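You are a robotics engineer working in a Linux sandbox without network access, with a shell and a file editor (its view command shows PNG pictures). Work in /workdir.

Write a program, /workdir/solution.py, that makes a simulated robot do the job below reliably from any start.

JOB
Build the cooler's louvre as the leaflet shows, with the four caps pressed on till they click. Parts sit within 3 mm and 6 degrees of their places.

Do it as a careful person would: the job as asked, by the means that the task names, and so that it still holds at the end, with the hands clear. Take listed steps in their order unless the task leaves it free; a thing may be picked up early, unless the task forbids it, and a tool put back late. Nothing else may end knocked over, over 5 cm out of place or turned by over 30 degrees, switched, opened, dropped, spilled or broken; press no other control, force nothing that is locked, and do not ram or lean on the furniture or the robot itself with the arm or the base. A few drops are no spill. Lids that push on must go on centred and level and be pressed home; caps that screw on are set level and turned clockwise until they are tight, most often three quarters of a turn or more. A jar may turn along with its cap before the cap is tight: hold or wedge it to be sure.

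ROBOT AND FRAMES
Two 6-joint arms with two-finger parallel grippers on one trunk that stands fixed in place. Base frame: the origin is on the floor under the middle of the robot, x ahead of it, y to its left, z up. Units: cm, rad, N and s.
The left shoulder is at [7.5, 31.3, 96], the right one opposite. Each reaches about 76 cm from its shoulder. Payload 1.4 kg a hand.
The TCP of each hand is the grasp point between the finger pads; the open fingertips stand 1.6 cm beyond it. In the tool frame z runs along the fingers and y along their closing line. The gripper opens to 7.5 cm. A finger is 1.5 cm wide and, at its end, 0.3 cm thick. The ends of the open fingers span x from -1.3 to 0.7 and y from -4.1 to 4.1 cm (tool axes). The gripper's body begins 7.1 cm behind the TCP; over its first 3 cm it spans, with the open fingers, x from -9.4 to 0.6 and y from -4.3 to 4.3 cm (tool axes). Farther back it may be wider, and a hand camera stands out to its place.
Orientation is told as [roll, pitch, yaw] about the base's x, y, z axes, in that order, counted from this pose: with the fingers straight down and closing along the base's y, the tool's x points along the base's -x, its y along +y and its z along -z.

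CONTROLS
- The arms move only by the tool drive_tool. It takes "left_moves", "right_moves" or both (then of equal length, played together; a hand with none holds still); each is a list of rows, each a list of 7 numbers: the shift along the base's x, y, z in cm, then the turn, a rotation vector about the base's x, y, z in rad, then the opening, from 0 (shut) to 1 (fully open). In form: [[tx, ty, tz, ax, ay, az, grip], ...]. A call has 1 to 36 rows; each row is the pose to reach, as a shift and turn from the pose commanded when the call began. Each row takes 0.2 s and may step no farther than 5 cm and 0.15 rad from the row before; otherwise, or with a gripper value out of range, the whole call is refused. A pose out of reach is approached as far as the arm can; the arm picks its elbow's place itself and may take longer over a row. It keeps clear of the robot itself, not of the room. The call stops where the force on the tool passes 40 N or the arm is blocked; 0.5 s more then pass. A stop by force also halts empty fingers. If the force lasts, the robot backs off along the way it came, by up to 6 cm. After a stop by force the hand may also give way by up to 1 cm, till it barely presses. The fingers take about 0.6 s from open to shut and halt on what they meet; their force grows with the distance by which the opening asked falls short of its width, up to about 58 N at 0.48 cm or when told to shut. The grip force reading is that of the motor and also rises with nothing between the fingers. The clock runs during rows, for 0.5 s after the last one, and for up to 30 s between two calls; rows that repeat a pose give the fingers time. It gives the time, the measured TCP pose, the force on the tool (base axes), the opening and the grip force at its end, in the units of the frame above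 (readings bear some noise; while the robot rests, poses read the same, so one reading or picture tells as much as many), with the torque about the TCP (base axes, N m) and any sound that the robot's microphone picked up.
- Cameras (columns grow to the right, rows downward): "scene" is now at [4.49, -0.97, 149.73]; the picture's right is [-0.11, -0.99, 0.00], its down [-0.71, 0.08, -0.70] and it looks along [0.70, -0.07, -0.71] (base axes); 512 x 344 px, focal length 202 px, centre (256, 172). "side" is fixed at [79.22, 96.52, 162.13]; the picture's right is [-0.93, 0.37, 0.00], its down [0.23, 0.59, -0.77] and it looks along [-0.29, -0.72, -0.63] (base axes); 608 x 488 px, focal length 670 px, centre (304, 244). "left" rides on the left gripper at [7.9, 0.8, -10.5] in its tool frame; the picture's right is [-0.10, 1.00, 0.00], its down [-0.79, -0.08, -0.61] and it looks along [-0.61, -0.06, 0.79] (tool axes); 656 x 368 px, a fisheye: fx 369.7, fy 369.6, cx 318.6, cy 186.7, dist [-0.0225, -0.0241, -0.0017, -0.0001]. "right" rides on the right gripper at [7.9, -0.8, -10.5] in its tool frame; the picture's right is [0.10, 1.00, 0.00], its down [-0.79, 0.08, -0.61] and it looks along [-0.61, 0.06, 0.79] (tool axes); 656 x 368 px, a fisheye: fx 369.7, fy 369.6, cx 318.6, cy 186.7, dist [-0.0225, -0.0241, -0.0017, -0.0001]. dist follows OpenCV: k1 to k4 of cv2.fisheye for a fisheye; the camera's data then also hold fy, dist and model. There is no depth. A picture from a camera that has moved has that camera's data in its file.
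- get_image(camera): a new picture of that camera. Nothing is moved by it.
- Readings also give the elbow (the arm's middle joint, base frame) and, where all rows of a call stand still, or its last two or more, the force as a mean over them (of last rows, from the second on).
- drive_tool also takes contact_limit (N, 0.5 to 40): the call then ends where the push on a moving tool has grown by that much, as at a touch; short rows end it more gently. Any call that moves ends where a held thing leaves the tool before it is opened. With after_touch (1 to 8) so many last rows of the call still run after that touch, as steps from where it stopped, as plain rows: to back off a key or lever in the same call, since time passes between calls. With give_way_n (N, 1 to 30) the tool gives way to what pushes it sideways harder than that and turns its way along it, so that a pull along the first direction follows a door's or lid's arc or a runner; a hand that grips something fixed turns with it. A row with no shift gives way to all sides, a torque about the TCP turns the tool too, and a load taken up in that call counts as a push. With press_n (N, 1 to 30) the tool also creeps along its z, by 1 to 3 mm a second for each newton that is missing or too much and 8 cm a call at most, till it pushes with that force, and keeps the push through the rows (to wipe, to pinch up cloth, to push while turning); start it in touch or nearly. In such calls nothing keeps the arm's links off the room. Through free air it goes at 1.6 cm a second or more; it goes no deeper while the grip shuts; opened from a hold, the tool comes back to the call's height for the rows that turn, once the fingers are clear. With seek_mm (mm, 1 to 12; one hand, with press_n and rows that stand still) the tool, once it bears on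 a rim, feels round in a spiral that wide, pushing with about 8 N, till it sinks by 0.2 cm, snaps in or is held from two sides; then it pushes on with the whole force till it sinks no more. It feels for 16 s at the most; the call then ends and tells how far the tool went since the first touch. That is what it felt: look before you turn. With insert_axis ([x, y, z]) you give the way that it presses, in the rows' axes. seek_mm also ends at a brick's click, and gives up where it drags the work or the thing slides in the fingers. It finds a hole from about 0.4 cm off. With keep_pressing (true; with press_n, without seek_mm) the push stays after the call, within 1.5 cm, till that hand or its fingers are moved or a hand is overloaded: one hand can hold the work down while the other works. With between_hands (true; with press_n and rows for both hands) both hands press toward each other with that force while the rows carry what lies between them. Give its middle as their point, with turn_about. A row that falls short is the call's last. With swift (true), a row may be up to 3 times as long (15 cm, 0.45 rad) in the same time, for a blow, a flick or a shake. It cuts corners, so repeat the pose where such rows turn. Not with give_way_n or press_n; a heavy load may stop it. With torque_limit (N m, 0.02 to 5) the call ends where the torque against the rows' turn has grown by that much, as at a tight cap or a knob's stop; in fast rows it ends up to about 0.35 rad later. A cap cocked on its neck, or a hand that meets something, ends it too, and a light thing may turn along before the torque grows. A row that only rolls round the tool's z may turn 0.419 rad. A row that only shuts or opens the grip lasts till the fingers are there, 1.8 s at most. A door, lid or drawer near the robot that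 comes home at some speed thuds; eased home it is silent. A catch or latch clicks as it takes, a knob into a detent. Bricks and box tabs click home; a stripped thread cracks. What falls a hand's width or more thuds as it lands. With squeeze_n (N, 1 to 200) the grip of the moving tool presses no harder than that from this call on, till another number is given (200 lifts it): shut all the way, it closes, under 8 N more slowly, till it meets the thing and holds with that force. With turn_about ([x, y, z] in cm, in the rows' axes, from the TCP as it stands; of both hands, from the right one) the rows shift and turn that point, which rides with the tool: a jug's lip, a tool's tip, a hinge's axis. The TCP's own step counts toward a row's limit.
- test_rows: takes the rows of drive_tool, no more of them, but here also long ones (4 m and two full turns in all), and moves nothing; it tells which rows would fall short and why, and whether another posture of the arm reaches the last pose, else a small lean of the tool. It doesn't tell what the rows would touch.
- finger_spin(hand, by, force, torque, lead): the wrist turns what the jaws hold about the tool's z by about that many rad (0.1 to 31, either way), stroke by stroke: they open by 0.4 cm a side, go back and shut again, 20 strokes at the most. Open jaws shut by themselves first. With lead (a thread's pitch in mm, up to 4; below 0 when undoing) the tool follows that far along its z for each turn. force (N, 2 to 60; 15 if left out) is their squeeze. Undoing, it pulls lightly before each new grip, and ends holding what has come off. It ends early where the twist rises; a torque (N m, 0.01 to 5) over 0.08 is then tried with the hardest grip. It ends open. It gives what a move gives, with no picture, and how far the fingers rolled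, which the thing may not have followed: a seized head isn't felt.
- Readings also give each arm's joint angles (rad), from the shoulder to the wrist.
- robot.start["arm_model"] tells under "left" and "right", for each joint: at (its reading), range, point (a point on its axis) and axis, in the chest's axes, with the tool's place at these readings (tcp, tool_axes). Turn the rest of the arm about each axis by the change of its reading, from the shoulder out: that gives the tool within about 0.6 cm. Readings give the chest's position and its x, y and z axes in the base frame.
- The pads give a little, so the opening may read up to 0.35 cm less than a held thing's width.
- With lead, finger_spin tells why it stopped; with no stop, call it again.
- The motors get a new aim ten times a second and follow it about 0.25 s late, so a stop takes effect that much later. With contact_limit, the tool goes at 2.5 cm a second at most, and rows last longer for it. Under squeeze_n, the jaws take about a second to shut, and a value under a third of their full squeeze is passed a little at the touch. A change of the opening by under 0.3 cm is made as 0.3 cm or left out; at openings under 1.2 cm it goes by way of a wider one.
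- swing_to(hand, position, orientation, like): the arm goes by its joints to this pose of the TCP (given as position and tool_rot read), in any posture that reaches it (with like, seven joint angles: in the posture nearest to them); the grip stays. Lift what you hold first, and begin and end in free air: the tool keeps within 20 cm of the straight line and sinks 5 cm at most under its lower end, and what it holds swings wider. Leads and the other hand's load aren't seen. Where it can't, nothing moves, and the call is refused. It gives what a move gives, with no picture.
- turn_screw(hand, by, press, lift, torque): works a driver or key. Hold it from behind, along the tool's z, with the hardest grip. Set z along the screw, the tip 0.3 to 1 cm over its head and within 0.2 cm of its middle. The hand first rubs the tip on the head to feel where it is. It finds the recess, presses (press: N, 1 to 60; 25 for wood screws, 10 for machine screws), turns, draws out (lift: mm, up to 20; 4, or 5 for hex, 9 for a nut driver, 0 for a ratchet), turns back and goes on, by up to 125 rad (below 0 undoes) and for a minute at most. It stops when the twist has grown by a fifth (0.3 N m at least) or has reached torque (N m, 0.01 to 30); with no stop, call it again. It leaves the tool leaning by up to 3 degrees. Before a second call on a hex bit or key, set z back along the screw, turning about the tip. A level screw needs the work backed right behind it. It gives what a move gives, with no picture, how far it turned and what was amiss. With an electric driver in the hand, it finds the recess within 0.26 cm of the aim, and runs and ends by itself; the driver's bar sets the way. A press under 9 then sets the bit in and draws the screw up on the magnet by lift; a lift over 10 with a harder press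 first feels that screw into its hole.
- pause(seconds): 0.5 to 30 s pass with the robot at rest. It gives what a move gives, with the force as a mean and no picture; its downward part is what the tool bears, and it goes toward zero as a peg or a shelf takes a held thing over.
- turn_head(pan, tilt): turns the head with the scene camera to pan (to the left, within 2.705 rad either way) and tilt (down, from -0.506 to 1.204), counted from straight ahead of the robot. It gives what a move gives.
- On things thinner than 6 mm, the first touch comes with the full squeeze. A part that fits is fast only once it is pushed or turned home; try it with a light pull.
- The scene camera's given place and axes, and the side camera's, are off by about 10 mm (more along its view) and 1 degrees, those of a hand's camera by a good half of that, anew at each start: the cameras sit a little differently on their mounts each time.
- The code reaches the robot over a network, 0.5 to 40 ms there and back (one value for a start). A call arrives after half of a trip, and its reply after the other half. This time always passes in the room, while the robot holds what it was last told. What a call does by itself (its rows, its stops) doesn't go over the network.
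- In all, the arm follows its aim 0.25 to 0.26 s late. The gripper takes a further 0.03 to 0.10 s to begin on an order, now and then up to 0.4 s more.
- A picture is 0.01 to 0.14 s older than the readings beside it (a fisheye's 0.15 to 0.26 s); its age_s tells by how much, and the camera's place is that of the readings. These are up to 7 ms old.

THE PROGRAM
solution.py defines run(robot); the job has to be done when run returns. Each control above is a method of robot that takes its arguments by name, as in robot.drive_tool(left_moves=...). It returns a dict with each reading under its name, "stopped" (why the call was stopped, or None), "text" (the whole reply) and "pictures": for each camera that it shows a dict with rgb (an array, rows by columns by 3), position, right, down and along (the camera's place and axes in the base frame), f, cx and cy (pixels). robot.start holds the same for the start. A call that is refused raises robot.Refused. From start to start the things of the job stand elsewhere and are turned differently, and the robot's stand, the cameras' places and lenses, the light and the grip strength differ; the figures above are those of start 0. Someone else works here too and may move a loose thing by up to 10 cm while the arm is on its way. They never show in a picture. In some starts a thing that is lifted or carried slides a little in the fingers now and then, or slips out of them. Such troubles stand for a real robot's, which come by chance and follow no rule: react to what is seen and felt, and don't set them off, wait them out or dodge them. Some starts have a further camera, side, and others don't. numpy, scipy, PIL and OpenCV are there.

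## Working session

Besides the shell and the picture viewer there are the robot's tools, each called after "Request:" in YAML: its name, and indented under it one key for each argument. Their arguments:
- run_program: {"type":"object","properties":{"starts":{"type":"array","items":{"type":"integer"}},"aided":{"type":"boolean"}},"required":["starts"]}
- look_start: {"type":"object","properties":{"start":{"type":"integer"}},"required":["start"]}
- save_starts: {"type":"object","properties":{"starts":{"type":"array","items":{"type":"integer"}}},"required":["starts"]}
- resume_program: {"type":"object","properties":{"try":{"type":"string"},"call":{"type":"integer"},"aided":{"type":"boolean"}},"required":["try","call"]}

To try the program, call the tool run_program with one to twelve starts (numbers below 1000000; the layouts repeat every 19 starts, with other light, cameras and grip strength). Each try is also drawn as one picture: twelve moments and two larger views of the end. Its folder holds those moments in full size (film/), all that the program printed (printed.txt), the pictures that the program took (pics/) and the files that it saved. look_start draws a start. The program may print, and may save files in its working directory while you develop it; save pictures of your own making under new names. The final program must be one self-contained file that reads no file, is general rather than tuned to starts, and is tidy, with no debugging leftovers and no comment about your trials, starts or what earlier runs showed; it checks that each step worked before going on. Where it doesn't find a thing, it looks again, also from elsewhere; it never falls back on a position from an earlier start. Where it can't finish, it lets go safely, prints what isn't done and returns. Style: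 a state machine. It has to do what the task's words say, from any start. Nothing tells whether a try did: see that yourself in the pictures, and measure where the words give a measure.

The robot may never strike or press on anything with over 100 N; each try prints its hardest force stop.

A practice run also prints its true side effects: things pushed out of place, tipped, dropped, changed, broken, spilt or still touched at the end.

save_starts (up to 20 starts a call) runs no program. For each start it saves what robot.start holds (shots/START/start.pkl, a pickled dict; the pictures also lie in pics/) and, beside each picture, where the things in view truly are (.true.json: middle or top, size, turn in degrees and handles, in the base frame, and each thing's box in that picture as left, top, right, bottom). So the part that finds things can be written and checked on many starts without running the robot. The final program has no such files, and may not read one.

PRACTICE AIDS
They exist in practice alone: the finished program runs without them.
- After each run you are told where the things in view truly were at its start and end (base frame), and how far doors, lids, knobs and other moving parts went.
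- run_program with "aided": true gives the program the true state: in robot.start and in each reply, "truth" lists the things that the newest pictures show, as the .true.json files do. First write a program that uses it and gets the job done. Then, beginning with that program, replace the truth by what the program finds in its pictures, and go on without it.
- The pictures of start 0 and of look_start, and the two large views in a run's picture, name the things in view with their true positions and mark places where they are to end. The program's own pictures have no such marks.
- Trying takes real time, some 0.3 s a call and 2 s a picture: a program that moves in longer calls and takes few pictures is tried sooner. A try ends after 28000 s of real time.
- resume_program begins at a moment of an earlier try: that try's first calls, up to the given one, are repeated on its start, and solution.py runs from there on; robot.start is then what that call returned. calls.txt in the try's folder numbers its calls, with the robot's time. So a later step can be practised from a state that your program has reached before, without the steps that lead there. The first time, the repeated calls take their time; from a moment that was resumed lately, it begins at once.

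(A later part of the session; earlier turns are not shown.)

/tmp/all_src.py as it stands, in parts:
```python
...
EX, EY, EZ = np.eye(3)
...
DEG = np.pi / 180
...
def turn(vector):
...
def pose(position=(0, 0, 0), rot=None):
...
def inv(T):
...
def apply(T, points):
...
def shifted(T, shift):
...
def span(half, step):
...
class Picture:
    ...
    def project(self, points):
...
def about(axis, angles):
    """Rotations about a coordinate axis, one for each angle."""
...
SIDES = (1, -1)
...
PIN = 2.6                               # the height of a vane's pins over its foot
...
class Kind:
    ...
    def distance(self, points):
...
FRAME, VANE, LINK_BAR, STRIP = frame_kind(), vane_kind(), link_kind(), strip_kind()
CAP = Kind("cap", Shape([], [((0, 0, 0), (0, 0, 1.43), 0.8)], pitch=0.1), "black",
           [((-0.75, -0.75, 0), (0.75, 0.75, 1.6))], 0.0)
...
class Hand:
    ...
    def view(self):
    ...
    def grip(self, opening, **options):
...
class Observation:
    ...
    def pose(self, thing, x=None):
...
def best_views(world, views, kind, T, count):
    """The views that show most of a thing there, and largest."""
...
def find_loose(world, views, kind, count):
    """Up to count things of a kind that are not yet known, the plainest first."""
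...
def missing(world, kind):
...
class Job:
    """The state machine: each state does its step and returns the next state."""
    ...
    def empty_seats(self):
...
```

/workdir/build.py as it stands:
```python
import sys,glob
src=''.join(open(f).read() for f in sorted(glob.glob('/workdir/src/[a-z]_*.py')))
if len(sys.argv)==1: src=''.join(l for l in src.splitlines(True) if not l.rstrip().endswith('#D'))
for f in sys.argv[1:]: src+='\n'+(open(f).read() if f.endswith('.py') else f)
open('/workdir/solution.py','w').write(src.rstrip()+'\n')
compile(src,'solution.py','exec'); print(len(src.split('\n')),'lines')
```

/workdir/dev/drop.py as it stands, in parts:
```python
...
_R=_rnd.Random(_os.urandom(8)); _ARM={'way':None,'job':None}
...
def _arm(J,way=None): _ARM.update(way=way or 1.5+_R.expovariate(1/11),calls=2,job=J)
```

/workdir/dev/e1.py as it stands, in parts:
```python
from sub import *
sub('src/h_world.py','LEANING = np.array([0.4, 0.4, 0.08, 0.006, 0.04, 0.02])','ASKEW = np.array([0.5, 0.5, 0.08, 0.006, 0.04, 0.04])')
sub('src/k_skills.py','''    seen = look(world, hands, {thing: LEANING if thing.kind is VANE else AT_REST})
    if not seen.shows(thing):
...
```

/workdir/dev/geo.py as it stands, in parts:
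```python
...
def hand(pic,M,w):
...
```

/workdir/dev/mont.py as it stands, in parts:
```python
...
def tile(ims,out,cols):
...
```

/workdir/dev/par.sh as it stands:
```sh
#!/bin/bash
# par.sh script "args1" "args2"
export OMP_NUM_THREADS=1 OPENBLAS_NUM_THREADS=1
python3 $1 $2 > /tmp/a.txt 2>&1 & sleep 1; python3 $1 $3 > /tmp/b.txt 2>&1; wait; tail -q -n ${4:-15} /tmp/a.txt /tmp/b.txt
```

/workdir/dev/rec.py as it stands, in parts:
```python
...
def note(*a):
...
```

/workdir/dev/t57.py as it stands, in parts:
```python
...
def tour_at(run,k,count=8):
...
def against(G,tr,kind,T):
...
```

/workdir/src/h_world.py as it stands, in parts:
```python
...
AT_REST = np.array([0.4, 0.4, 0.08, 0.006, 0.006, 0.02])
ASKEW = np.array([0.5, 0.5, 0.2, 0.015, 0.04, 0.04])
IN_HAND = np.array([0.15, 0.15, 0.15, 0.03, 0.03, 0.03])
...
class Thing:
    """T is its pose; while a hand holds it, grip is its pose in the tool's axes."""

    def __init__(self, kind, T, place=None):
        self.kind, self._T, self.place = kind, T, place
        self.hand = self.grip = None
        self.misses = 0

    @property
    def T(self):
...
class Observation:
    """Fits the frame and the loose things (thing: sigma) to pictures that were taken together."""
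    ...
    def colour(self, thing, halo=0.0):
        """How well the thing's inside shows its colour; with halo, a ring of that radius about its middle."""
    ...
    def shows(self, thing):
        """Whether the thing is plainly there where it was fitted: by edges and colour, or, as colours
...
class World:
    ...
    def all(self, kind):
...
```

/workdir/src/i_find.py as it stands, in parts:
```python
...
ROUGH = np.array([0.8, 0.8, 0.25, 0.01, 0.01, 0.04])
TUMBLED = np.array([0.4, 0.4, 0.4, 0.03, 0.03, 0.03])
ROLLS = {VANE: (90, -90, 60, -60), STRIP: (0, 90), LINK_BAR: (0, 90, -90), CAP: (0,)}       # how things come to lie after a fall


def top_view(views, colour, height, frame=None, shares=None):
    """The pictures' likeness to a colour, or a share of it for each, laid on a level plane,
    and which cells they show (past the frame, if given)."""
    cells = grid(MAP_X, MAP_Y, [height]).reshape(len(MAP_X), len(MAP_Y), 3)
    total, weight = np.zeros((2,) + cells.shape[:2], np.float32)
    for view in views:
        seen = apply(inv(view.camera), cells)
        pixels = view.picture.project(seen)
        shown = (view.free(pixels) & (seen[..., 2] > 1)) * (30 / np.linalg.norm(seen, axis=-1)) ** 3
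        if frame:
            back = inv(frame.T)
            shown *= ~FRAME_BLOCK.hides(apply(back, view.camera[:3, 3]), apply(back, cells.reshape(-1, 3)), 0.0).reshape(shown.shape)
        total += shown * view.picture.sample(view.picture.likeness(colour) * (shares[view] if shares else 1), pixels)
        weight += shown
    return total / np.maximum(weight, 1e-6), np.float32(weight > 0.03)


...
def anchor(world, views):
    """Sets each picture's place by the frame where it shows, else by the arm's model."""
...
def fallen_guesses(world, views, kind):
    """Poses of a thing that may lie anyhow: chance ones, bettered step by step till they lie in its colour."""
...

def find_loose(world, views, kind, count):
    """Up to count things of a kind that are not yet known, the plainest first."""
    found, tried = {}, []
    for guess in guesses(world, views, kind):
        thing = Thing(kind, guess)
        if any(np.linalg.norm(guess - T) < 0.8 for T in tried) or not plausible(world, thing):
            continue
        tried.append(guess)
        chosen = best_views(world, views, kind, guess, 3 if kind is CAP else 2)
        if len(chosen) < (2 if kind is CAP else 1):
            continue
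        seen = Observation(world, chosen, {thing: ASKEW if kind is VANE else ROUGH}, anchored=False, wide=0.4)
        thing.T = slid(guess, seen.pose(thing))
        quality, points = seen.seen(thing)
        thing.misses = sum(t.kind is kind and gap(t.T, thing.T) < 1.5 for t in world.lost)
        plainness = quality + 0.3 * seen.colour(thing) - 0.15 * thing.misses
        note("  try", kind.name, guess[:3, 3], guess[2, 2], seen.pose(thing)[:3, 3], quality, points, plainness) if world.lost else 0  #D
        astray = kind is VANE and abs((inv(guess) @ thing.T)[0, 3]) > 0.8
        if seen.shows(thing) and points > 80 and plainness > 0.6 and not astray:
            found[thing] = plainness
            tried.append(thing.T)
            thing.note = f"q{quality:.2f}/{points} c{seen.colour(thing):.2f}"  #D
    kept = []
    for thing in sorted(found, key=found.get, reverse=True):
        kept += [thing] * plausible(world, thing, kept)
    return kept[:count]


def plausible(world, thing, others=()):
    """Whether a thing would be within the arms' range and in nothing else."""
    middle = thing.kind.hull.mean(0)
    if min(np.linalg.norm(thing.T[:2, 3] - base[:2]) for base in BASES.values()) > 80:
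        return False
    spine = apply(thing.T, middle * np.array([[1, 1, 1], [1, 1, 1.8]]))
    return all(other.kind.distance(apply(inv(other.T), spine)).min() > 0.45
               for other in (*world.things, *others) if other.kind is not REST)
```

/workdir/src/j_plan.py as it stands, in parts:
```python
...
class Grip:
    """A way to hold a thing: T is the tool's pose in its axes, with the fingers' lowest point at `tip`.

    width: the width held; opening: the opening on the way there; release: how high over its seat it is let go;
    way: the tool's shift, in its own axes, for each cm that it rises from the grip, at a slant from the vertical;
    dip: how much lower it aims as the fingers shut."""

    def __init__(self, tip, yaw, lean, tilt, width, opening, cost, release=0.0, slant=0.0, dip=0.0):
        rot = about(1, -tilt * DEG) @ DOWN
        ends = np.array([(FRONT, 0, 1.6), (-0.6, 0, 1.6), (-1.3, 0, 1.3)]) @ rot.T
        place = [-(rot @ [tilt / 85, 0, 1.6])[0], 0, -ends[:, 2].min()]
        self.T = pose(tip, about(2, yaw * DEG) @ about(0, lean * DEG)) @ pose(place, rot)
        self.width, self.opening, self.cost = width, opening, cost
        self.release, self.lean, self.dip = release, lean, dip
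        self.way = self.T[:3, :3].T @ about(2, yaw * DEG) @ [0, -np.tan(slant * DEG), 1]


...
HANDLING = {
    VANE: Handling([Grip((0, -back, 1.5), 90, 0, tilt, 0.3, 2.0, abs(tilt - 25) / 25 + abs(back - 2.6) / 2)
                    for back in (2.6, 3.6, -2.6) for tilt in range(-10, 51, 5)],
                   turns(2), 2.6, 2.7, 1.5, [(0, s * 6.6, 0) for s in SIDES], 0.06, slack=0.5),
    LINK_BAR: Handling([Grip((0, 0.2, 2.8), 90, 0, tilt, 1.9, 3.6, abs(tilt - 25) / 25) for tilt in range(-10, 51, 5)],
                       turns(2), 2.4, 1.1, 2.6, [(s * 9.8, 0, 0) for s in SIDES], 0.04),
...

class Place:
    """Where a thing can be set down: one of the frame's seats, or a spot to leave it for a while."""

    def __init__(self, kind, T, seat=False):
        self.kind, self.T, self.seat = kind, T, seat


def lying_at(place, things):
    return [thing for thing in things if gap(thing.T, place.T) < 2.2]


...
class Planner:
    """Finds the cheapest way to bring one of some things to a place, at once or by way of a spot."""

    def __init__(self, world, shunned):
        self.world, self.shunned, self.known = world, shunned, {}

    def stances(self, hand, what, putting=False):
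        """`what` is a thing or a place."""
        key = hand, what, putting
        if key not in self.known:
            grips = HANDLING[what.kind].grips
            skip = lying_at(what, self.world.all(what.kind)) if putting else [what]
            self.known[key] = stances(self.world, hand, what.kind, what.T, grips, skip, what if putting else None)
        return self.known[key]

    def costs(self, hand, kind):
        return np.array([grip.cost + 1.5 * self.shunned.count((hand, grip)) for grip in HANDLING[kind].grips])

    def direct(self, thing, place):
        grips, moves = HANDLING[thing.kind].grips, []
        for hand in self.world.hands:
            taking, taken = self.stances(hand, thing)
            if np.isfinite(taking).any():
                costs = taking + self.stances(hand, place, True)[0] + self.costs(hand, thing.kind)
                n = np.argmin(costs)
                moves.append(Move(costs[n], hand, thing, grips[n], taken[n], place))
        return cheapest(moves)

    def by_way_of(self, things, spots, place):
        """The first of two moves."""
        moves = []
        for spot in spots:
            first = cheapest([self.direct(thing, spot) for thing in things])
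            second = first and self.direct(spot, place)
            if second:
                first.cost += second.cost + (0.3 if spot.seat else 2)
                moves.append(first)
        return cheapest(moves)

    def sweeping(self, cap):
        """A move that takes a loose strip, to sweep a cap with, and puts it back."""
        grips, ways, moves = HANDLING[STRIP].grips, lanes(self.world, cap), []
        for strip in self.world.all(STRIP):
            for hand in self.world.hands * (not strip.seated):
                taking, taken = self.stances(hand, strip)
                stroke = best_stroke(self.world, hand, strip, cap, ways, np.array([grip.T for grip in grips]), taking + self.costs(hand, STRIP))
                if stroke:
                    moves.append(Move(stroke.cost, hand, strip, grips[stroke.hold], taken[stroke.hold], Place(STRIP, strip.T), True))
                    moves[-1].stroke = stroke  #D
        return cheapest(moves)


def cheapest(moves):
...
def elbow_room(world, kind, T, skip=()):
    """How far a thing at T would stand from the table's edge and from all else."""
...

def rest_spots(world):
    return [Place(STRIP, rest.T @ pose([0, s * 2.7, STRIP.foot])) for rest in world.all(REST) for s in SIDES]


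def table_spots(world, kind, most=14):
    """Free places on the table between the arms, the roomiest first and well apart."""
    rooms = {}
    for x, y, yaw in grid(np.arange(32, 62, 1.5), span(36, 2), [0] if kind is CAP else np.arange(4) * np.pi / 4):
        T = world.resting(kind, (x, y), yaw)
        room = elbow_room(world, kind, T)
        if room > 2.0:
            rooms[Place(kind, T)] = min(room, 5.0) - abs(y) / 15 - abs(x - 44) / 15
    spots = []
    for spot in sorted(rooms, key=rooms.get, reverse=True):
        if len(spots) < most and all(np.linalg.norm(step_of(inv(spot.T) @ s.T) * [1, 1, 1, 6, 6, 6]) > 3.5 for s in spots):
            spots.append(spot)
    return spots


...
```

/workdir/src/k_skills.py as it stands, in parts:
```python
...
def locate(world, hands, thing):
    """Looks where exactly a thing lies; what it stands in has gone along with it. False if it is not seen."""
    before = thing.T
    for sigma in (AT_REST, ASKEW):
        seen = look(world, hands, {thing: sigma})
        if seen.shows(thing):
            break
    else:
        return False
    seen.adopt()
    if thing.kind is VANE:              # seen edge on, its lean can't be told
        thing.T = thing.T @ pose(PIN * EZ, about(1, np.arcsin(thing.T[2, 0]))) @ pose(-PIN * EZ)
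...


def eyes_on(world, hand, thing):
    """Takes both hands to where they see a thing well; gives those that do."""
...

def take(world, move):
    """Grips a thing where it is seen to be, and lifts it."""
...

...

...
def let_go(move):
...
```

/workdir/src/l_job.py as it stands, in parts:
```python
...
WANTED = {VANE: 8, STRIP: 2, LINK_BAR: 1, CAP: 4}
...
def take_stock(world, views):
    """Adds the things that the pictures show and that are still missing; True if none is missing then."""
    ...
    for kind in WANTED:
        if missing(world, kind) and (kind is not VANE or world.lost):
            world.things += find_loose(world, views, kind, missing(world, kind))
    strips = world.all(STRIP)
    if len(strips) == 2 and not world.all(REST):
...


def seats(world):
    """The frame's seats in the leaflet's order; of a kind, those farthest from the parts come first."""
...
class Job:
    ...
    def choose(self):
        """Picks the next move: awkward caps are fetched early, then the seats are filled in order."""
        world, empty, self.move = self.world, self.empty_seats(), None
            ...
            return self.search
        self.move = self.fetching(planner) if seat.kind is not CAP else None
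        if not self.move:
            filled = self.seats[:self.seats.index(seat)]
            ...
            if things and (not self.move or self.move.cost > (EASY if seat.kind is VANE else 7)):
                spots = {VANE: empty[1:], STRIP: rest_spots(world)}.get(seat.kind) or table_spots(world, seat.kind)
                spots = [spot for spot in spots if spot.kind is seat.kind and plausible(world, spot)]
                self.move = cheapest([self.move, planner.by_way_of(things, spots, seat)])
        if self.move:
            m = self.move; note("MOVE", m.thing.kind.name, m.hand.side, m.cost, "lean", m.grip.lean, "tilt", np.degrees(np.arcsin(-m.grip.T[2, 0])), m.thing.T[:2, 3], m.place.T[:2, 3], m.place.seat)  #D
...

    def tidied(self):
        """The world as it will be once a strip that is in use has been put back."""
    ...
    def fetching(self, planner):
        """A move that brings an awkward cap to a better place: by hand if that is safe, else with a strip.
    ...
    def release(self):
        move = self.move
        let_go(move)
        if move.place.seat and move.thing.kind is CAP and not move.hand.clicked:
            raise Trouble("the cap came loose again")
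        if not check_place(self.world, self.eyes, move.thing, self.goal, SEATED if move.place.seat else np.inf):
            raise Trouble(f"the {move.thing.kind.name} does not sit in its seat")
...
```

```bash
cd /workdir/dev && cat > t59.py <<'E'
from t57 import *
ims=[]
for run in '134':
    J,V,G,tr=tour_at('032_start'+run,1,22); W=J.world
    t=[t for t in tr if t['name']=='press cap' and t['tilt']>20][0]; c=apply(inv(G),t['centre']); print(t)
    for v in best_views(W,V,CAP,pose(c),6):
        q=apply(inv(v.camera),c); u=v.picture.project(q).astype(int); h=int(2.2*370/np.linalg.norm(q))
        im=cv2.copyMakeBorder(v.picture.rgb[...,::-1],99,99,99,99,0)[u[1]+99-h:u[1]+99+h,u[0]+99-h:u[0]+99+h]
        ims.append(cv2.resize((255*(im/255)**.5).astype(np.uint8),(200,200),interpolation=cv2.INTER_CUBIC)[::-1,::-1])
    print([(against(G,tr,CAP,t.T),t.note) for t in find_loose(W,V[:8],CAP,missing(W,CAP))])
tile(ims,'/tmp/m.png',6)
E
python3 t59.py
```

```text
{'name': 'press cap', 'centre': [68.8, -30.6, 75.4], 'size': [1.6, 1.6, 1.6], 'yaw': 172.0, 'tilt': 87, 'foot_top_z': [74.3, 76.5]}
[('c off [ 0.2 -0.   0. ] tilt 0/0', 'q0.87/174 c0.87'), ('c off [0.2 0.2 0. ] tilt 0/87', 'q0.72/244 c0.85')]
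{'name': 'press cap', 'centre': [51.7, -35.0, 74.8], 'size': [1.6, 1.6, 1.6], 'yaw': 104.0, 'tilt': 87, 'foot_top_z': [73.8, 75.9]}
[('c off [0.1 0.1 0. ] tilt 0/0', 'q0.87/262 c0.90'), ('c off [-0.1  0.3  0.1] tilt 0/87', 'q0.70/151 c0.82')]
{'name': 'press cap', 'centre': [35.9, -13.9, 74.9], 'size': [1.6, 1.6, 1.6], 'yaw': -13.0, 'tilt': 87, 'foot_top_z': [73.8, 76.0]}
[('c off [-0.1 -0.1  0. ] tilt 0/0', 'q0.80/168 c0.81'), ('c off [-0.2  0.1  0. ] tilt 0/87', 'q0.63/173 c0.69')]
```

View /tmp/m.png

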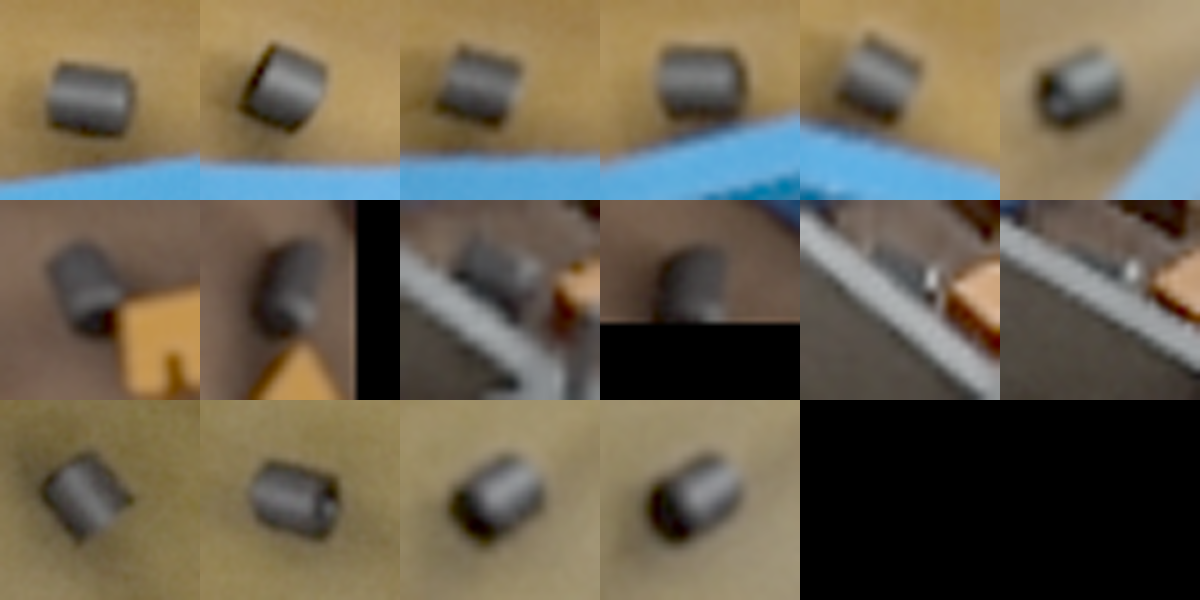

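```bash
cd /workdir/dev && cat > /tmp/e.py <<'E'
from sub import *
f='src/h_world.py'
sub(f,'''    """T is its pose; while a hand holds it, grip is its pose in the tool's axes."""''','''    """T is its pose; while a hand holds it, grip is its pose in the tool's axes. A fallen one may lie anyhow."""''')
sub(f,"        self.misses = 0\n","        self.misses, self.fallen = 0, False\n")
sub(f,"ASKEW = np","TUMBLED = np.array([0.4, 0.4, 0.4, 0.03, 0.03, 0.03])\nASKEW = np")
f='src/i_find.py'
cut(f,'TUMBLED = np','\n\ndef top_view','ROLLS = {VANE: (0, 60, -60, 90, -90), STRIP: (0, 90), LINK_BAR: (0, 90, -90)}       # how long things lie after a fall\n')
sub(f,'def find_loose(','''def fit_fallen(world, views, kind, guess):
    """How plainly the pictures show a thing that lies about as guessed, and that thing."""
    thing = Thing(kind, guess)
    seen = Observation(world, views, {thing: TUMBLED + np.r_[0.3 * kind.axis, 0.1 * kind.axis]}, anchored=False, wide=0.4)
    T = seen.pose(thing)
    thing.T, thing.fallen = shifted(T, max(world.table - apply(T, kind.shape.corners)[:, 2].min(), 0) * EZ), True
    note("  fit", kind.name, T[:3, 3], T[2, :3], seen.seen(thing), seen.colour(thing))  #D
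    return seen.seen(thing)[0] * (seen.shows(thing) and plausible(world, thing, room=0.1)), thing


def find_loose(''')
sub(f,'def plausible(world, thing, others=()):','def plausible(world, thing, others=(), room=0.45):')
sub(f,'spine)).min() > 0.45','spine)).min() > room')

f='src/j_plan.py'
sub(f,'''    dip: how much lower it aims as the fingers shut."""''','''    dip: how much lower it aims as the fingers shut; lying: the thing's pose in the axes in which all this is told."""''')
sub(f,'slant=0.0, dip=0.0):','slant=0.0, dip=0.0, lying=np.eye(4)):')
sub(f,'self.T = pose(tip, about(2','self.T = inv(lying) @ pose(tip, about(2')
sub(f,'''class Place:
    """Where a thing can be set down: one of the frame's seats, or a spot to leave it for a while."""

    def __init__(self, kind, T, seat=False):
        self.kind, self.T, self.seat = kind, T, seat
''','''# For fallen things: further grips, and the angles from which they drop back into their right stance.
ON_SIDE, ON_FACE = pose(rot=about(0, np.pi / 2)), pose(rot=about(1, np.pi / 2))
SPARE_GRIPS = {
    VANE: [Grip((1.7, y, z), s * 90, 0, tilt, 3.4, opening, 6 + z - opening + abs(tilt - 15) / 25, dip=max(z + 0.4, 0), lying=ON_FACE)
           for y in (2.6, -2.6) for z, opening in ((-0.7, 4.5), (0.0, 4.5), (0.1, 3.9)) for s in SIDES for tilt in (0, 15, 30, 45)],
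    LINK_BAR: [Grip((0, y, -0.35), yaw, 0, tilt, 1.9, 3.6, 1 + abs(tilt) / 40, lying=ON_SIDE)
               for y, yaw, tilts in ((-3.35, -90, range(-40, 41, 5)), (-3.8, 90, range(20, 51, 10))) for tilt in tilts],
    STRIP: [Grip((x, *tip), 0, 0, tilt, width, width + 1.6, 1 + abs(tilt) / 40 + abs(x) / 4, 0.5, lying=lying)
            for tip, width, lying in (((0, 0.25), 1.4, np.eye(4)), ((-0.5, 0), 1.0, ON_SIDE))
            for x in span(11.6, 2.9) for tilt in (-20, 0, 20, 35, 50)]}
TIPPING = {VANE: (60, 95, 120), LINK_BAR: (14,), STRIP: (45,)}


class Place:
    """Where a thing can be set down: one of the frame's seats, or a spot to leave it for a while.
    Let go at T, it comes to rest at `settled`."""

    def __init__(self, kind, T, seat=False, settled=None):
        self.kind, self.T, self.seat, self.settled = kind, T, seat, T if settled is None else settled

    def tipped(self, angle):
        """The place with the thing rolled about its pins or an edge of its foot; on its side, it stays so."""
        pivot, axis = (PIN * EZ, EY) if self.kind is VANE else (-np.sign(angle) * self.kind.hull[-1, 1] * EY, EX)
        T = self.T @ pose(pivot + (0 if self.seat else 0.2) * EZ, turn(axis * angle * DEG)) @ pose(-pivot)
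        return Place(self.kind, T, self.seat, T if abs(angle) == 90 else self.T)
''')
sub(f,'''    def __init__(self, world, shunned):
        self.world, self.shunned, self.known = world, shunned, {}
''','''    def __init__(self, world, shunned, spare=False):
        self.world, self.shunned, self.known = world, shunned, {}
        self.grips = {kind: handling.grips + SPARE_GRIPS.get(kind, []) * spare for kind, handling in HANDLING.items()}
''')
sub(f,'''            grips = HANDLING[what.kind].grips
''','''            grips = self.grips[what.kind]
''')
sub(f,"for grip in HANDLING[kind].grips])\n\n    def direct","for grip in self.grips[kind]])\n\n    def direct")
sub(f,"grips, moves = HANDLING[thing.kind].grips, []","grips, moves = self.grips[thing.kind], []")
cut(f,'    def by_way_of(','    def sweeping','''    def by_way_of(self, things, spots, places):
        """The first of two moves."""
        moves = []
        for spot in spots:
            first, there = cheapest(self.direct(thing, spot) for thing in things), Place(spot.kind, spot.settled)
            second = first and cheapest(self.direct(there, place) for place in places)
            if second:
                first.cost += second.cost + (0.3 if spot.seat else 2)
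                moves.append(first)
        return cheapest(moves)

''')
sub(f,'def rest_spots(world):','''def vacant(world, place, thing):
    """Whether no part but this one is in the way at a place."""
    points = apply(place.T, place.kind.skin)
    return all(other.kind.distance(apply(inv(other.T), points)).min() > 0.5
               for other in world.things if other.kind in HANDLING and other is not thing)


def rest_spots(world):''')

f='src/k_skills.py'
sub(f,'''    before = thing.T
    for sigma in (AT_REST, ASKEW):''','''    before = thing.T
    for sigma in (np.sqrt(AT_REST.reshape(2, 3) ** 2 @ before[:3, :3] ** 2).ravel(), ASKEW):''')
sub(f,"    if thing.kind is VANE:              # seen","    if thing.kind is VANE and not thing.fallen:         # seen")
sub(f,'def take(world, move):','''def find_fallen(world, views, kind, count):
    """Up to count lost things of a kind, however they lie. The likeliest are looked at from near by, to tell which side is up."""
    def plainest(pairs):
        return sorted(pairs, key=lambda pair: -pair[0])

    middle, found, visited = kind.shape.core.mean(0), [], []
    rolls = [pose(middle, turn(kind.axis * k * np.pi / 2)) @ pose(-middle) for k in range(4)]
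    for quality, thing in plainest(fit_fallen(world, best_views(world, views, kind, T, 3), kind, T) for T in fallen_guesses(world, views, kind)):
        if quality > 0.6 and len(visited) < 3 and len(found) < count and plausible(world, thing, visited, 0.1):
            near = [hand.view() for hand in eyes_on(world, world.hands[0], thing)]
            anchor(world, near)
            near += best_views(world, views, kind, thing.T, 2)
            quality, thing = plainest(fit_fallen(world, near, kind, thing.T @ roll) for roll in rolls)[0]
            note("FALLEN", kind.name, thing.T[:3, 3], thing.T[2, :3], quality)  #D
            visited.append(thing)
            found += [thing] * int(quality > 0.72)
    return found


def take(world, move):''')

f='src/l_job.py'
sub(f,'''        if missing(world, kind) and (kind is not VANE or world.lost):
            world.things += find_loose(world, views, kind, missing(world, kind))
''','''        lost = any(thing.kind is kind for thing in world.lost)
        for find in {VANE: [find_loose, find_fallen] * lost, CAP: [find_loose]}.get(kind, [find_fallen] * lost + [find_loose]):
            if missing(world, kind):
                world.things += find(world, views, kind, missing(world, kind))
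''')
sub(f,'''        """Picks the next move: awkward caps are fetched early, then the seats are filled in order."""''',
'''        """Picks the next move: fallen parts are put right and awkward caps are fetched, then the seats are filled in order."""''')
sub(f,'''        self.move = self.fetching(planner) if seat.kind is not CAP else None
''','''        self.move = cheapest(self.righting(thing, empty) for thing in world.things if thing.fallen)
        if not self.move and seat.kind is not CAP:
            self.move = self.fetching(planner)
''')
sub(f,'''                spots = {VANE: empty[1:], STRIP: rest_spots(world)}.get(seat.kind) or table_spots(world, seat.kind)
                spots = [spot for spot in spots if spot.kind is seat.kind and plausible(world, spot)]
                self.move = cheapest([self.move, planner.by_way_of(things, spots, seat)])
''','''                spots = {VANE: empty[1:], STRIP: rest_spots(world)}.get(seat.kind) or table_spots(world, seat.kind)
                spots = [spot for spot in spots if spot.kind is seat.kind and vacant(world, spot, None)]
                self.move = cheapest([self.move, planner.by_way_of(things, spots, [seat])])
''')
sub(f,'    def tidied(self):','''    def righting(self, thing, empty):
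        """A move that brings a fallen thing to its seat, else to a spot where it gets its right stance,
        else to one where it lies better for that."""
        world, kind, planner = self.world, thing.kind, Planner(self.world, self.shunned, True)
        own = [seat for seat in empty if seat.kind is kind]
        spots = own if kind is VANE else rest_spots(world) * (kind is STRIP) + table_spots(world, kind, 8)
        upright, lying = ([place for place in (spot.tipped(s * angle) for spot in spots for angle in angles for s in SIDES)
                           if vacant(world, place, thing)] for angles in ((0, *TIPPING[kind]), (90,)))
        move = planner.direct(thing, empty[0]) if empty[0].kind is kind else None
        if not move or move.cost > 7:
            move = cheapest([move, planner.by_way_of([thing], upright, own)])
        return move or kind is not VANE and planner.by_way_of([thing], lying, upright)

    def tidied(self):''')
sub(f,'''        move = self.move
        let_go(move)
''','''        move = self.move
        let_go(move)
        self.goal = move.place.settled @ inv(move.place.T) @ self.goal
        move.thing.fallen = abs(self.goal[2, 2]) < 0.9
''')
E
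python3 - < /tmp/e.py
cat > t60.py <<'E'
"""plans for fallen things in the drop runs:  run:tour:kind"""
from t57 import *
def tell(m): return m and f"{m.hand.side} cost {m.cost:.1f} at {m.grip.T[:3,3].round(1)} fingers {((m.thing.T@m.taken@m.grip.T)[:3,2]).round(2)} to {m.place.T[:3,3].round(0)} up {m.place.T[2,2]:.2f} seat {m.place.seat}"
for a in sys.argv[1:]:
    run,k,names=a.split(':'); J,V,G,tr=tour_at('032_start'+run,int(k)); W=J.world
    core.eyes_on=lambda *a: []; t0=time.time()
    take_stock(W,V); print(a,[missing(W,k) for k in WANTED],'%.0fs'%(time.time()-t0))
    for t in W.things:
        if not hasattr(t,'fallen'): t.fallen=False
    J.seats=seats(W)
    for t in [t for t in W.things if t.fallen]:
        empty=[s for s in J.seats if s.kind is t.kind]; print('  ',against(G,tr,t.kind,t.T))
        for k in range(3):
            t0=time.time(); m=J.righting(t,empty); print('      ',tell(m),'%.0fs'%(time.time()-t0),flush=True)
            if not m: break
            t.T=m.place.settled
            if abs(t.T[2,2])>.9: break
E
./par.sh t60.py "0:1:v 1:1:v 2:1:v 4:1:v" "3:1:v 5:0:v 6:1:v 8:1:v" 60
```

```text
0:1:v [1, 0, 0, 0] 62s
   v off [-0.  -0.   0.1] tilt 95/95
       left cost 5.1 at [-1.7  2.1  1.7] fingers [ 0.45  0.19 -0.88] to [58. -4. 78.] up 0.50 seat True 11s
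   k off [-0.  0.  0.] tilt 3/3
       right cost 3.9 at [0.  0.  1.8] fingers [ 0.03 -0.04 -1.  ] to [41.  8. 77.] up 0.71 seat False 45s
   k off [ 0.1  0.  -0.2] tilt 178/0
       right cost 7.3 at [0.5 0.  2. ] fingers [ 0.11  0.49 -0.87] to [ 40. -22.  76.] up 1.00 seat False 25s
   l off [ 0.1 -0.1  0. ] tilt 91/90
       None 2s
1:1:v [0, 0, 0, 0] 59s
   v off [-0.1 -0.1  0.1] tilt 67/67
       left cost 1.3 at [-1.   2.4  1.7] fingers [ 0.21 -0.37 -0.91] to [52. 21. 79.] up -0.09 seat True 10s
   k off [ 0.3  0.  -0.1] tilt 2/0
       right cost 5.9 at [ 0.  -0.5  1.2] fingers [ 0.58  0.18 -0.79] to [39. -2. 77.] up 0.71 seat False 55s
   k off [ 0.1 -0.1  0.1] tilt 165/90
       right cost 5.3 at [ 0.5 -0.6  1.4] fingers [ 0.14  0.57 -0.81] to [61. 13. 79.] up 1.00 seat True 3s
   l off [ 0.3  0.3 -0.4] tilt 14/14
       left cost 0.2 at [-0.  -0.2  4.5] fingers [ 0.45 -0.21 -0.87] to [53. 12. 77.] up 1.00 seat True 2s
2:1:v [1, 1, 0, 0] 53s
   k off [-0.9 -0.6  0.8] tilt 90/90
       None 3s
   l off [-0.  0.  0.] tilt 91/90
       None 6s
4:1:v [1, 0, 0, 0] 70s
   k off [-0.1 -0.1 -0.2] tilt 177/0
       right cost 3.5 at [0.  0.  1.8] fingers [ 0.05  0.   -1.  ] to [36.  2. 77.] up 1.00 seat False 40s
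   k off [-0.2  0.1 -0.2] tilt 3/0
       right cost 4.2 at [0.  0.  1.8] fingers [ 0.05 -0.01 -1.  ] to [ 57. -26.  77.] up 0.71 seat False 32s
   l off [-0.1  0.2  0. ] tilt 91/90
       right cost 5.9 at [0.  1.4 3.6] fingers [-0.22  0.17 -0.96] to [41. 22. 76.] up 0.97 seat False 5s
3:1:v [0, 0, 0, 0] 36s
   k off [ 0.  -0.  -0.1] tilt 88/90
       right cost 5.4 at [1.4 0.5 1.2] fingers [ 0.81 -0.2  -0.55] to [ 62. -17.  78.] up 1.00 seat True 3s
   k off [-0.1  0.  -0.1] tilt 2/0
       right cost 5.1 at [0.  0.5 1.2] fingers [ 0.59 -0.14 -0.8 ] to [ 62. -17.  78.] up 1.00 seat True 3s
   l off [ 0. -0.  0.] tilt 90/90
       None 5s
5:0:v [1, 0, 0, 0] 67s
   k off [-0.1 -0.1 -0.1] tilt 173/173
       right cost 3.7 at [-1.4 -0.5  1.2] fingers [ 0.4   0.47 -0.79] to [51. -1. 77.] up 1.00 seat True 2s
6:1:v [0, 0, 0, 0] 60s
   v off [ 0.3 -0.  -0.1] tilt 89/87
       False 0s
   v off [  7.9 -18.2   1.5] tilt 1/87
       False 0s
   k off [-0.   0.1 -0.1] tilt 88/90
       right cost 5.1 at [-0.2  0.6  1.3] fingers [ 0.83  0.17 -0.54] to [64. -3. 79.] up 1.00 seat True 3s
   k off [-0.   0.  -0.1] tilt 85/88
       right cost 3.5 at [-0.2  0.6  1.3] fingers [ 0.84  0.15 -0.52] to [64. -3. 79.] up 1.00 seat True 3s
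   l off [ 0.1 -0.   0. ] tilt 91/90
       right cost 9.1 at [-0.   1.4  2.8] fingers [ 0.55 -0.05 -0.83] to [42. 14. 75.] up 0.00 seat False 6s
       left cost 5.9 at [0.  1.4 3.7] fingers [-0.34 -0.   -0.94] to [57. -3. 76.] up 1.00 seat True 2s
8:1:v [0, 0, 0, 0] 67s
   v off [ 0.3  0.  -0. ] tilt 65/64
       left cost 5.3 at [-1.8  3.1  1.7] fingers [ 0.57  0.32 -0.76] to [51. 13. 78.] up -0.09 seat True 9s
   k off [ 0.   0.  -0.2] tilt 169/11
       right cost 5.3 at [-3.1  0.6  1.3] fingers [ 0.49  0.31 -0.82] to [59.  7. 78.] up 1.00 seat True 4s
   k off [ 0.1 -0.1 -0.2] tilt 2/180
       right cost 4.4 at [0.  0.  1.8] fingers [ 0.04  0.01 -1.  ] to [36.  2. 75.] up 1.00 seat False 66s
   l off [ 0.1 -0.   0. ] tilt 90/90
       None 3s
```

```bash
cd /workdir/dev && cat > /tmp/e.py <<'E'
from sub import *
f='src/j_plan.py'
cut(f,'class Place:','def lying_at','''class Place:
    """Where a thing can be set down: one of the frame's seats, or a spot to leave it for a while.
    Let go there, it comes to rest at the place `settled`."""

    def __init__(self, kind, T, seat=False, settled=None):
        self.kind, self.T, self.seat, self.settled = kind, T, seat, settled or self

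    def tipped(self, angle):
        """The place with the thing rolled about its pins or an edge of its foot; on its side, it stays so."""
        pivot, axis = (PIN * EZ, EY) if self.kind is VANE else (-np.sign(angle) * self.kind.hull[-1, 1] * EY, EX)
        T = self.T @ pose(pivot + (0 if self.seat else 0.2) * EZ, turn(axis * angle * DEG)) @ pose(-pivot)
        return Place(self.kind, T, self.seat, self if abs(angle) != 90 else Place(self.kind, shifted(T, -0.2 * EZ)))


''')
sub(f,'''            first, there = cheapest(self.direct(thing, spot) for thing in things), Place(spot.kind, spot.settled)
            second = first and cheapest(self.direct(there, place) for place in places)
''','''            first = cheapest(self.direct(thing, spot) for thing in things)
            second = first and cheapest(self.direct(spot.settled, place) for place in places)
''')
sub(f,'def table_spots(world, kind, most=14):','def table_spots(world, kind, most=14, skip=()):')
sub(f,'        room = elbow_room(world, kind, T)\n','        room = elbow_room(world, kind, T, skip)\n')
sub(f,'''    def __init__(self, world, shunned, spare=False):
        self.world, self.shunned, self.known = world, shunned, {}
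        self.grips = {kind: handling.grips + SPARE_GRIPS.get(kind, []) * spare for kind, handling in HANDLING.items()}
''','''    def __init__(self, world, shunned, fallen=None):
        self.world, self.shunned, self.fallen, self.known = world, shunned, fallen, {}
        self.grips = {kind: handling.grips + SPARE_GRIPS.get(kind, []) * bool(fallen) for kind, handling in HANDLING.items()}
''')
sub(f,"if putting else [what]\n","if putting else [what]\n            skip.append(self.fallen)\n")
f='src/l_job.py'
cut(f,'        world, kind, planner = self.world, thing.kind','    def tidied','''        def tipped(angles):
            places = [spot.tipped(s * angle) for spot in spots for angle in angles for s in SIDES] or spots
            return [place for place in places if vacant(world, place, thing)]

        world, kind, planner = self.world, thing.kind, Planner(self.world, self.shunned, thing)
        move = planner.direct(thing, empty[0]) if empty[0].kind is kind else None
        if move and move.cost < 7:
            return move
        own = [seat for seat in empty if seat.kind is kind]
        spots = own if kind is VANE else rest_spots(world) * (kind is STRIP) + table_spots(world, kind, 8, [thing])
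        return (cheapest([move, planner.by_way_of([thing], tipped([]), own)]) or planner.by_way_of([thing], tipped(TIPPING[kind]), own)
                or kind is not VANE and planner.by_way_of([thing], tipped([90]), tipped(TIPPING[kind])))

''')
sub(f,'move.place.settled @','move.place.settled.T @')
f='src/i_find.py'
sub(f,'''    return seen.seen(thing)[0] * (seen''','''    canted = 0 if kind is VANE else np.abs(T[2, 1:3]).min()
    return (seen.seen(thing)[0] - 0.4 * canted) * (seen''')
sub('dev/t60.py','t.T=m.place.settled','t.T=m.place.settled.T')
sub('dev/t60.py',"    take_stock(W,V); print","""    if names!='all':
        for kind in WANTED:
            if kind.name[0] in names: W.things+=find_fallen(W,V,kind,missing(W,kind))
    else: take_stock(W,V)
    print""")
E
python3 - < /tmp/e.py
./par.sh t60.py "0:1:kl 1:1:kl 2:1:l 4:1:kl" "3:1:kl 6:1:l 8:1:kl" 60
```

```text
0:1:kl [3, 0, 0, 0] 24s
   k off [-0.  0.  0.] tilt 3/3
       right cost 3.9 at [0.  0.  1.8] fingers [ 0.03 -0.04 -1.  ] to [41.  0. 76.] up 1.00 seat False 15s
   k off [ 0.1  0.  -0.2] tilt 178/0
       right cost 7.6 at [0.5 0.  2. ] fingers [ 0.11  0.49 -0.87] to [ 40. -28.  76.] up 1.00 seat False 8s
   l off [ 0.1 -0.1  0. ] tilt 91/90
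       right cost 10.1 at [0.  1.4 3.6] fingers [-0.25 -0.11 -0.96] to [ 44. -30.  75.] up 0.97 seat False 2s
1:1:kl [3, 0, 1, 2] 25s
   k off [ 0.3  0.  -0.1] tilt 2/0
       right cost 7.2 at [-1.9  0.6  1.3] fingers [ 0.36  0.63 -0.69] to [61. 13. 79.] up 1.00 seat True 14s
   k off [ 0.4  0.2 -0.4] tilt 88/90
       right cost 6.1 at [0.  1.6 0.5] fingers [ 0.04 -0.   -1.  ] to [40. -4. 77.] up 0.71 seat False 26s
2:1:l [3, 2, 0, 2] 11s
   l off [-0.  0.  0.] tilt 91/90
       None 4s
4:1:kl [3, 0, 0, 2] 27s
   k off [-0.1 -0.1 -0.2] tilt 177/0
       right cost 3.5 at [0.  0.  1.8] fingers [ 0.05  0.   -1.  ] to [35. -4. 77.] up 1.00 seat False 12s
   k off [-0.2  0.1 -0.2] tilt 178/0
       right cost 4.8 at [-0.5  0.   2. ] fingers [-0.01 -0.5  -0.87] to [ 58. -20.  77.] up 1.00 seat False 11s
   l off [-0.1  0.2  0. ] tilt 91/90
       right cost 7.5 at [0.  1.4 3.8] fingers [-0.41  0.32 -0.86] to [52.  2. 78.] up 1.00 seat True 2s
3:1:kl [3, 0, 0, 2] 20s
   k off [ 0.  -0.  -0.1] tilt 88/90
       right cost 5.4 at [1.4 0.5 1.2] fingers [ 0.81 -0.2  -0.55] to [ 62. -17.  78.] up 1.00 seat True 1s
   k off [-0.1  0.  -0.1] tilt 2/0
       right cost 5.1 at [0.  0.5 1.2] fingers [ 0.59 -0.14 -0.8 ] to [ 62. -17.  78.] up 1.00 seat True 1s
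   l off [ 0. -0.  0.] tilt 90/90
       right cost 13.5 at [-0.   1.4  2.8] fingers [ 0.55 -0.12 -0.82] to [48.  3. 75.] up 0.00 seat False 4s
       left cost 8.9 at [-0.   1.4  4.3] fingers [ 0.   -0.5  -0.87] to [48.  2. 74.] up 0.97 seat False 3s
6:1:l [3, 2, 0, 2] 10s
   l off [ 0.1 -0.   0. ] tilt 91/90
       right cost 9.4 at [-0.   1.4  2.8] fingers [ 0.55 -0.05 -0.83] to [42. 14. 75.] up 0.00 seat False 4s
       left cost 5.4 at [0.  1.4 3.7] fingers [-0.34 -0.   -0.94] to [57. -3. 76.] up 1.00 seat True 0s
8:1:kl [3, 0, 0, 2] 27s
   k off [ 0.   0.  -0.2] tilt 169/11
       right cost 5.3 at [-3.1  0.6  1.3] fingers [ 0.49  0.31 -0.82] to [59.  7. 78.] up 1.00 seat True 2s
   k off [ 0.1 -0.1 -0.2] tilt 178/180
       right cost 4.4 at [0.  0.  1.8] fingers [ 0.04  0.01 -1.  ] to [36.  2. 75.] up 1.00 seat False 17s
   l off [ 0.1 -0.   0. ] tilt 90/90
       right cost 10.9 at [-0.   1.2  4.6] fingers [ 0.69  0.32 -0.65] to [ 48. -36.  74.] up 1.00 seat False 2s
```

```bash
cd /workdir/dev && cat > /tmp/e.py <<'E'
from sub import *
f='src/i_find.py'
sub(f,'''    thing.T, thing.fallen = shifted(T, max(world.table - apply(T, kind.shape.corners)[:, 2].min(), 0) * EZ), True
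''','''    height = apply(T, kind.shape.corners)[:, 2].min() - world.table
    thing.T, thing.fallen = shifted(T, max(-height, 0) * EZ), abs(T[2, 2]) < 0.997 or height > kind.foot + 0.4
''')
E
python3 - < /tmp/e.py
cat > drops_kl.py <<'E'
def _run(robot):
    J=Job(robot); J.survey(); W=J.world; J.seats=[s for s in J.seats if s.kind in (LINK_BAR,STRIP)]; home=W.all(LINK_BAR)[0].T; done=[]
    J.fetching=lambda p: None; tk=J.take; bo=J.back_off; fin=J.finish
    def take():
        s=J.empty_seats()[0]
        if s not in done and J.move.place is s: done.append(s); _arm(J,3+_R.expovariate(1/11))
        return tk()
    def back_off():
        if J.seats[0].kind is LINK_BAR: J.seats[0].T=home
        return bo()
    def finish():
        e=J.empty_seats()
        if e and e[0].kind is LINK_BAR: J.seats.remove(e[0]); J.troubles=0; W.things+=[Thing(LINK_BAR,pose((0,0,0)))]*missing(W,LINK_BAR); J.searches=len(W.lost); return J.choose
        return fin()
    J.take,J.back_off,J.finish=take,back_off,finish
    def survey(): return J.choose
    J.survey=survey; J.run()
E
cd ..; python3 build.py dev/rec.py dev/drop.py dev/drops_kl.py
```

```text
2599 lines
```

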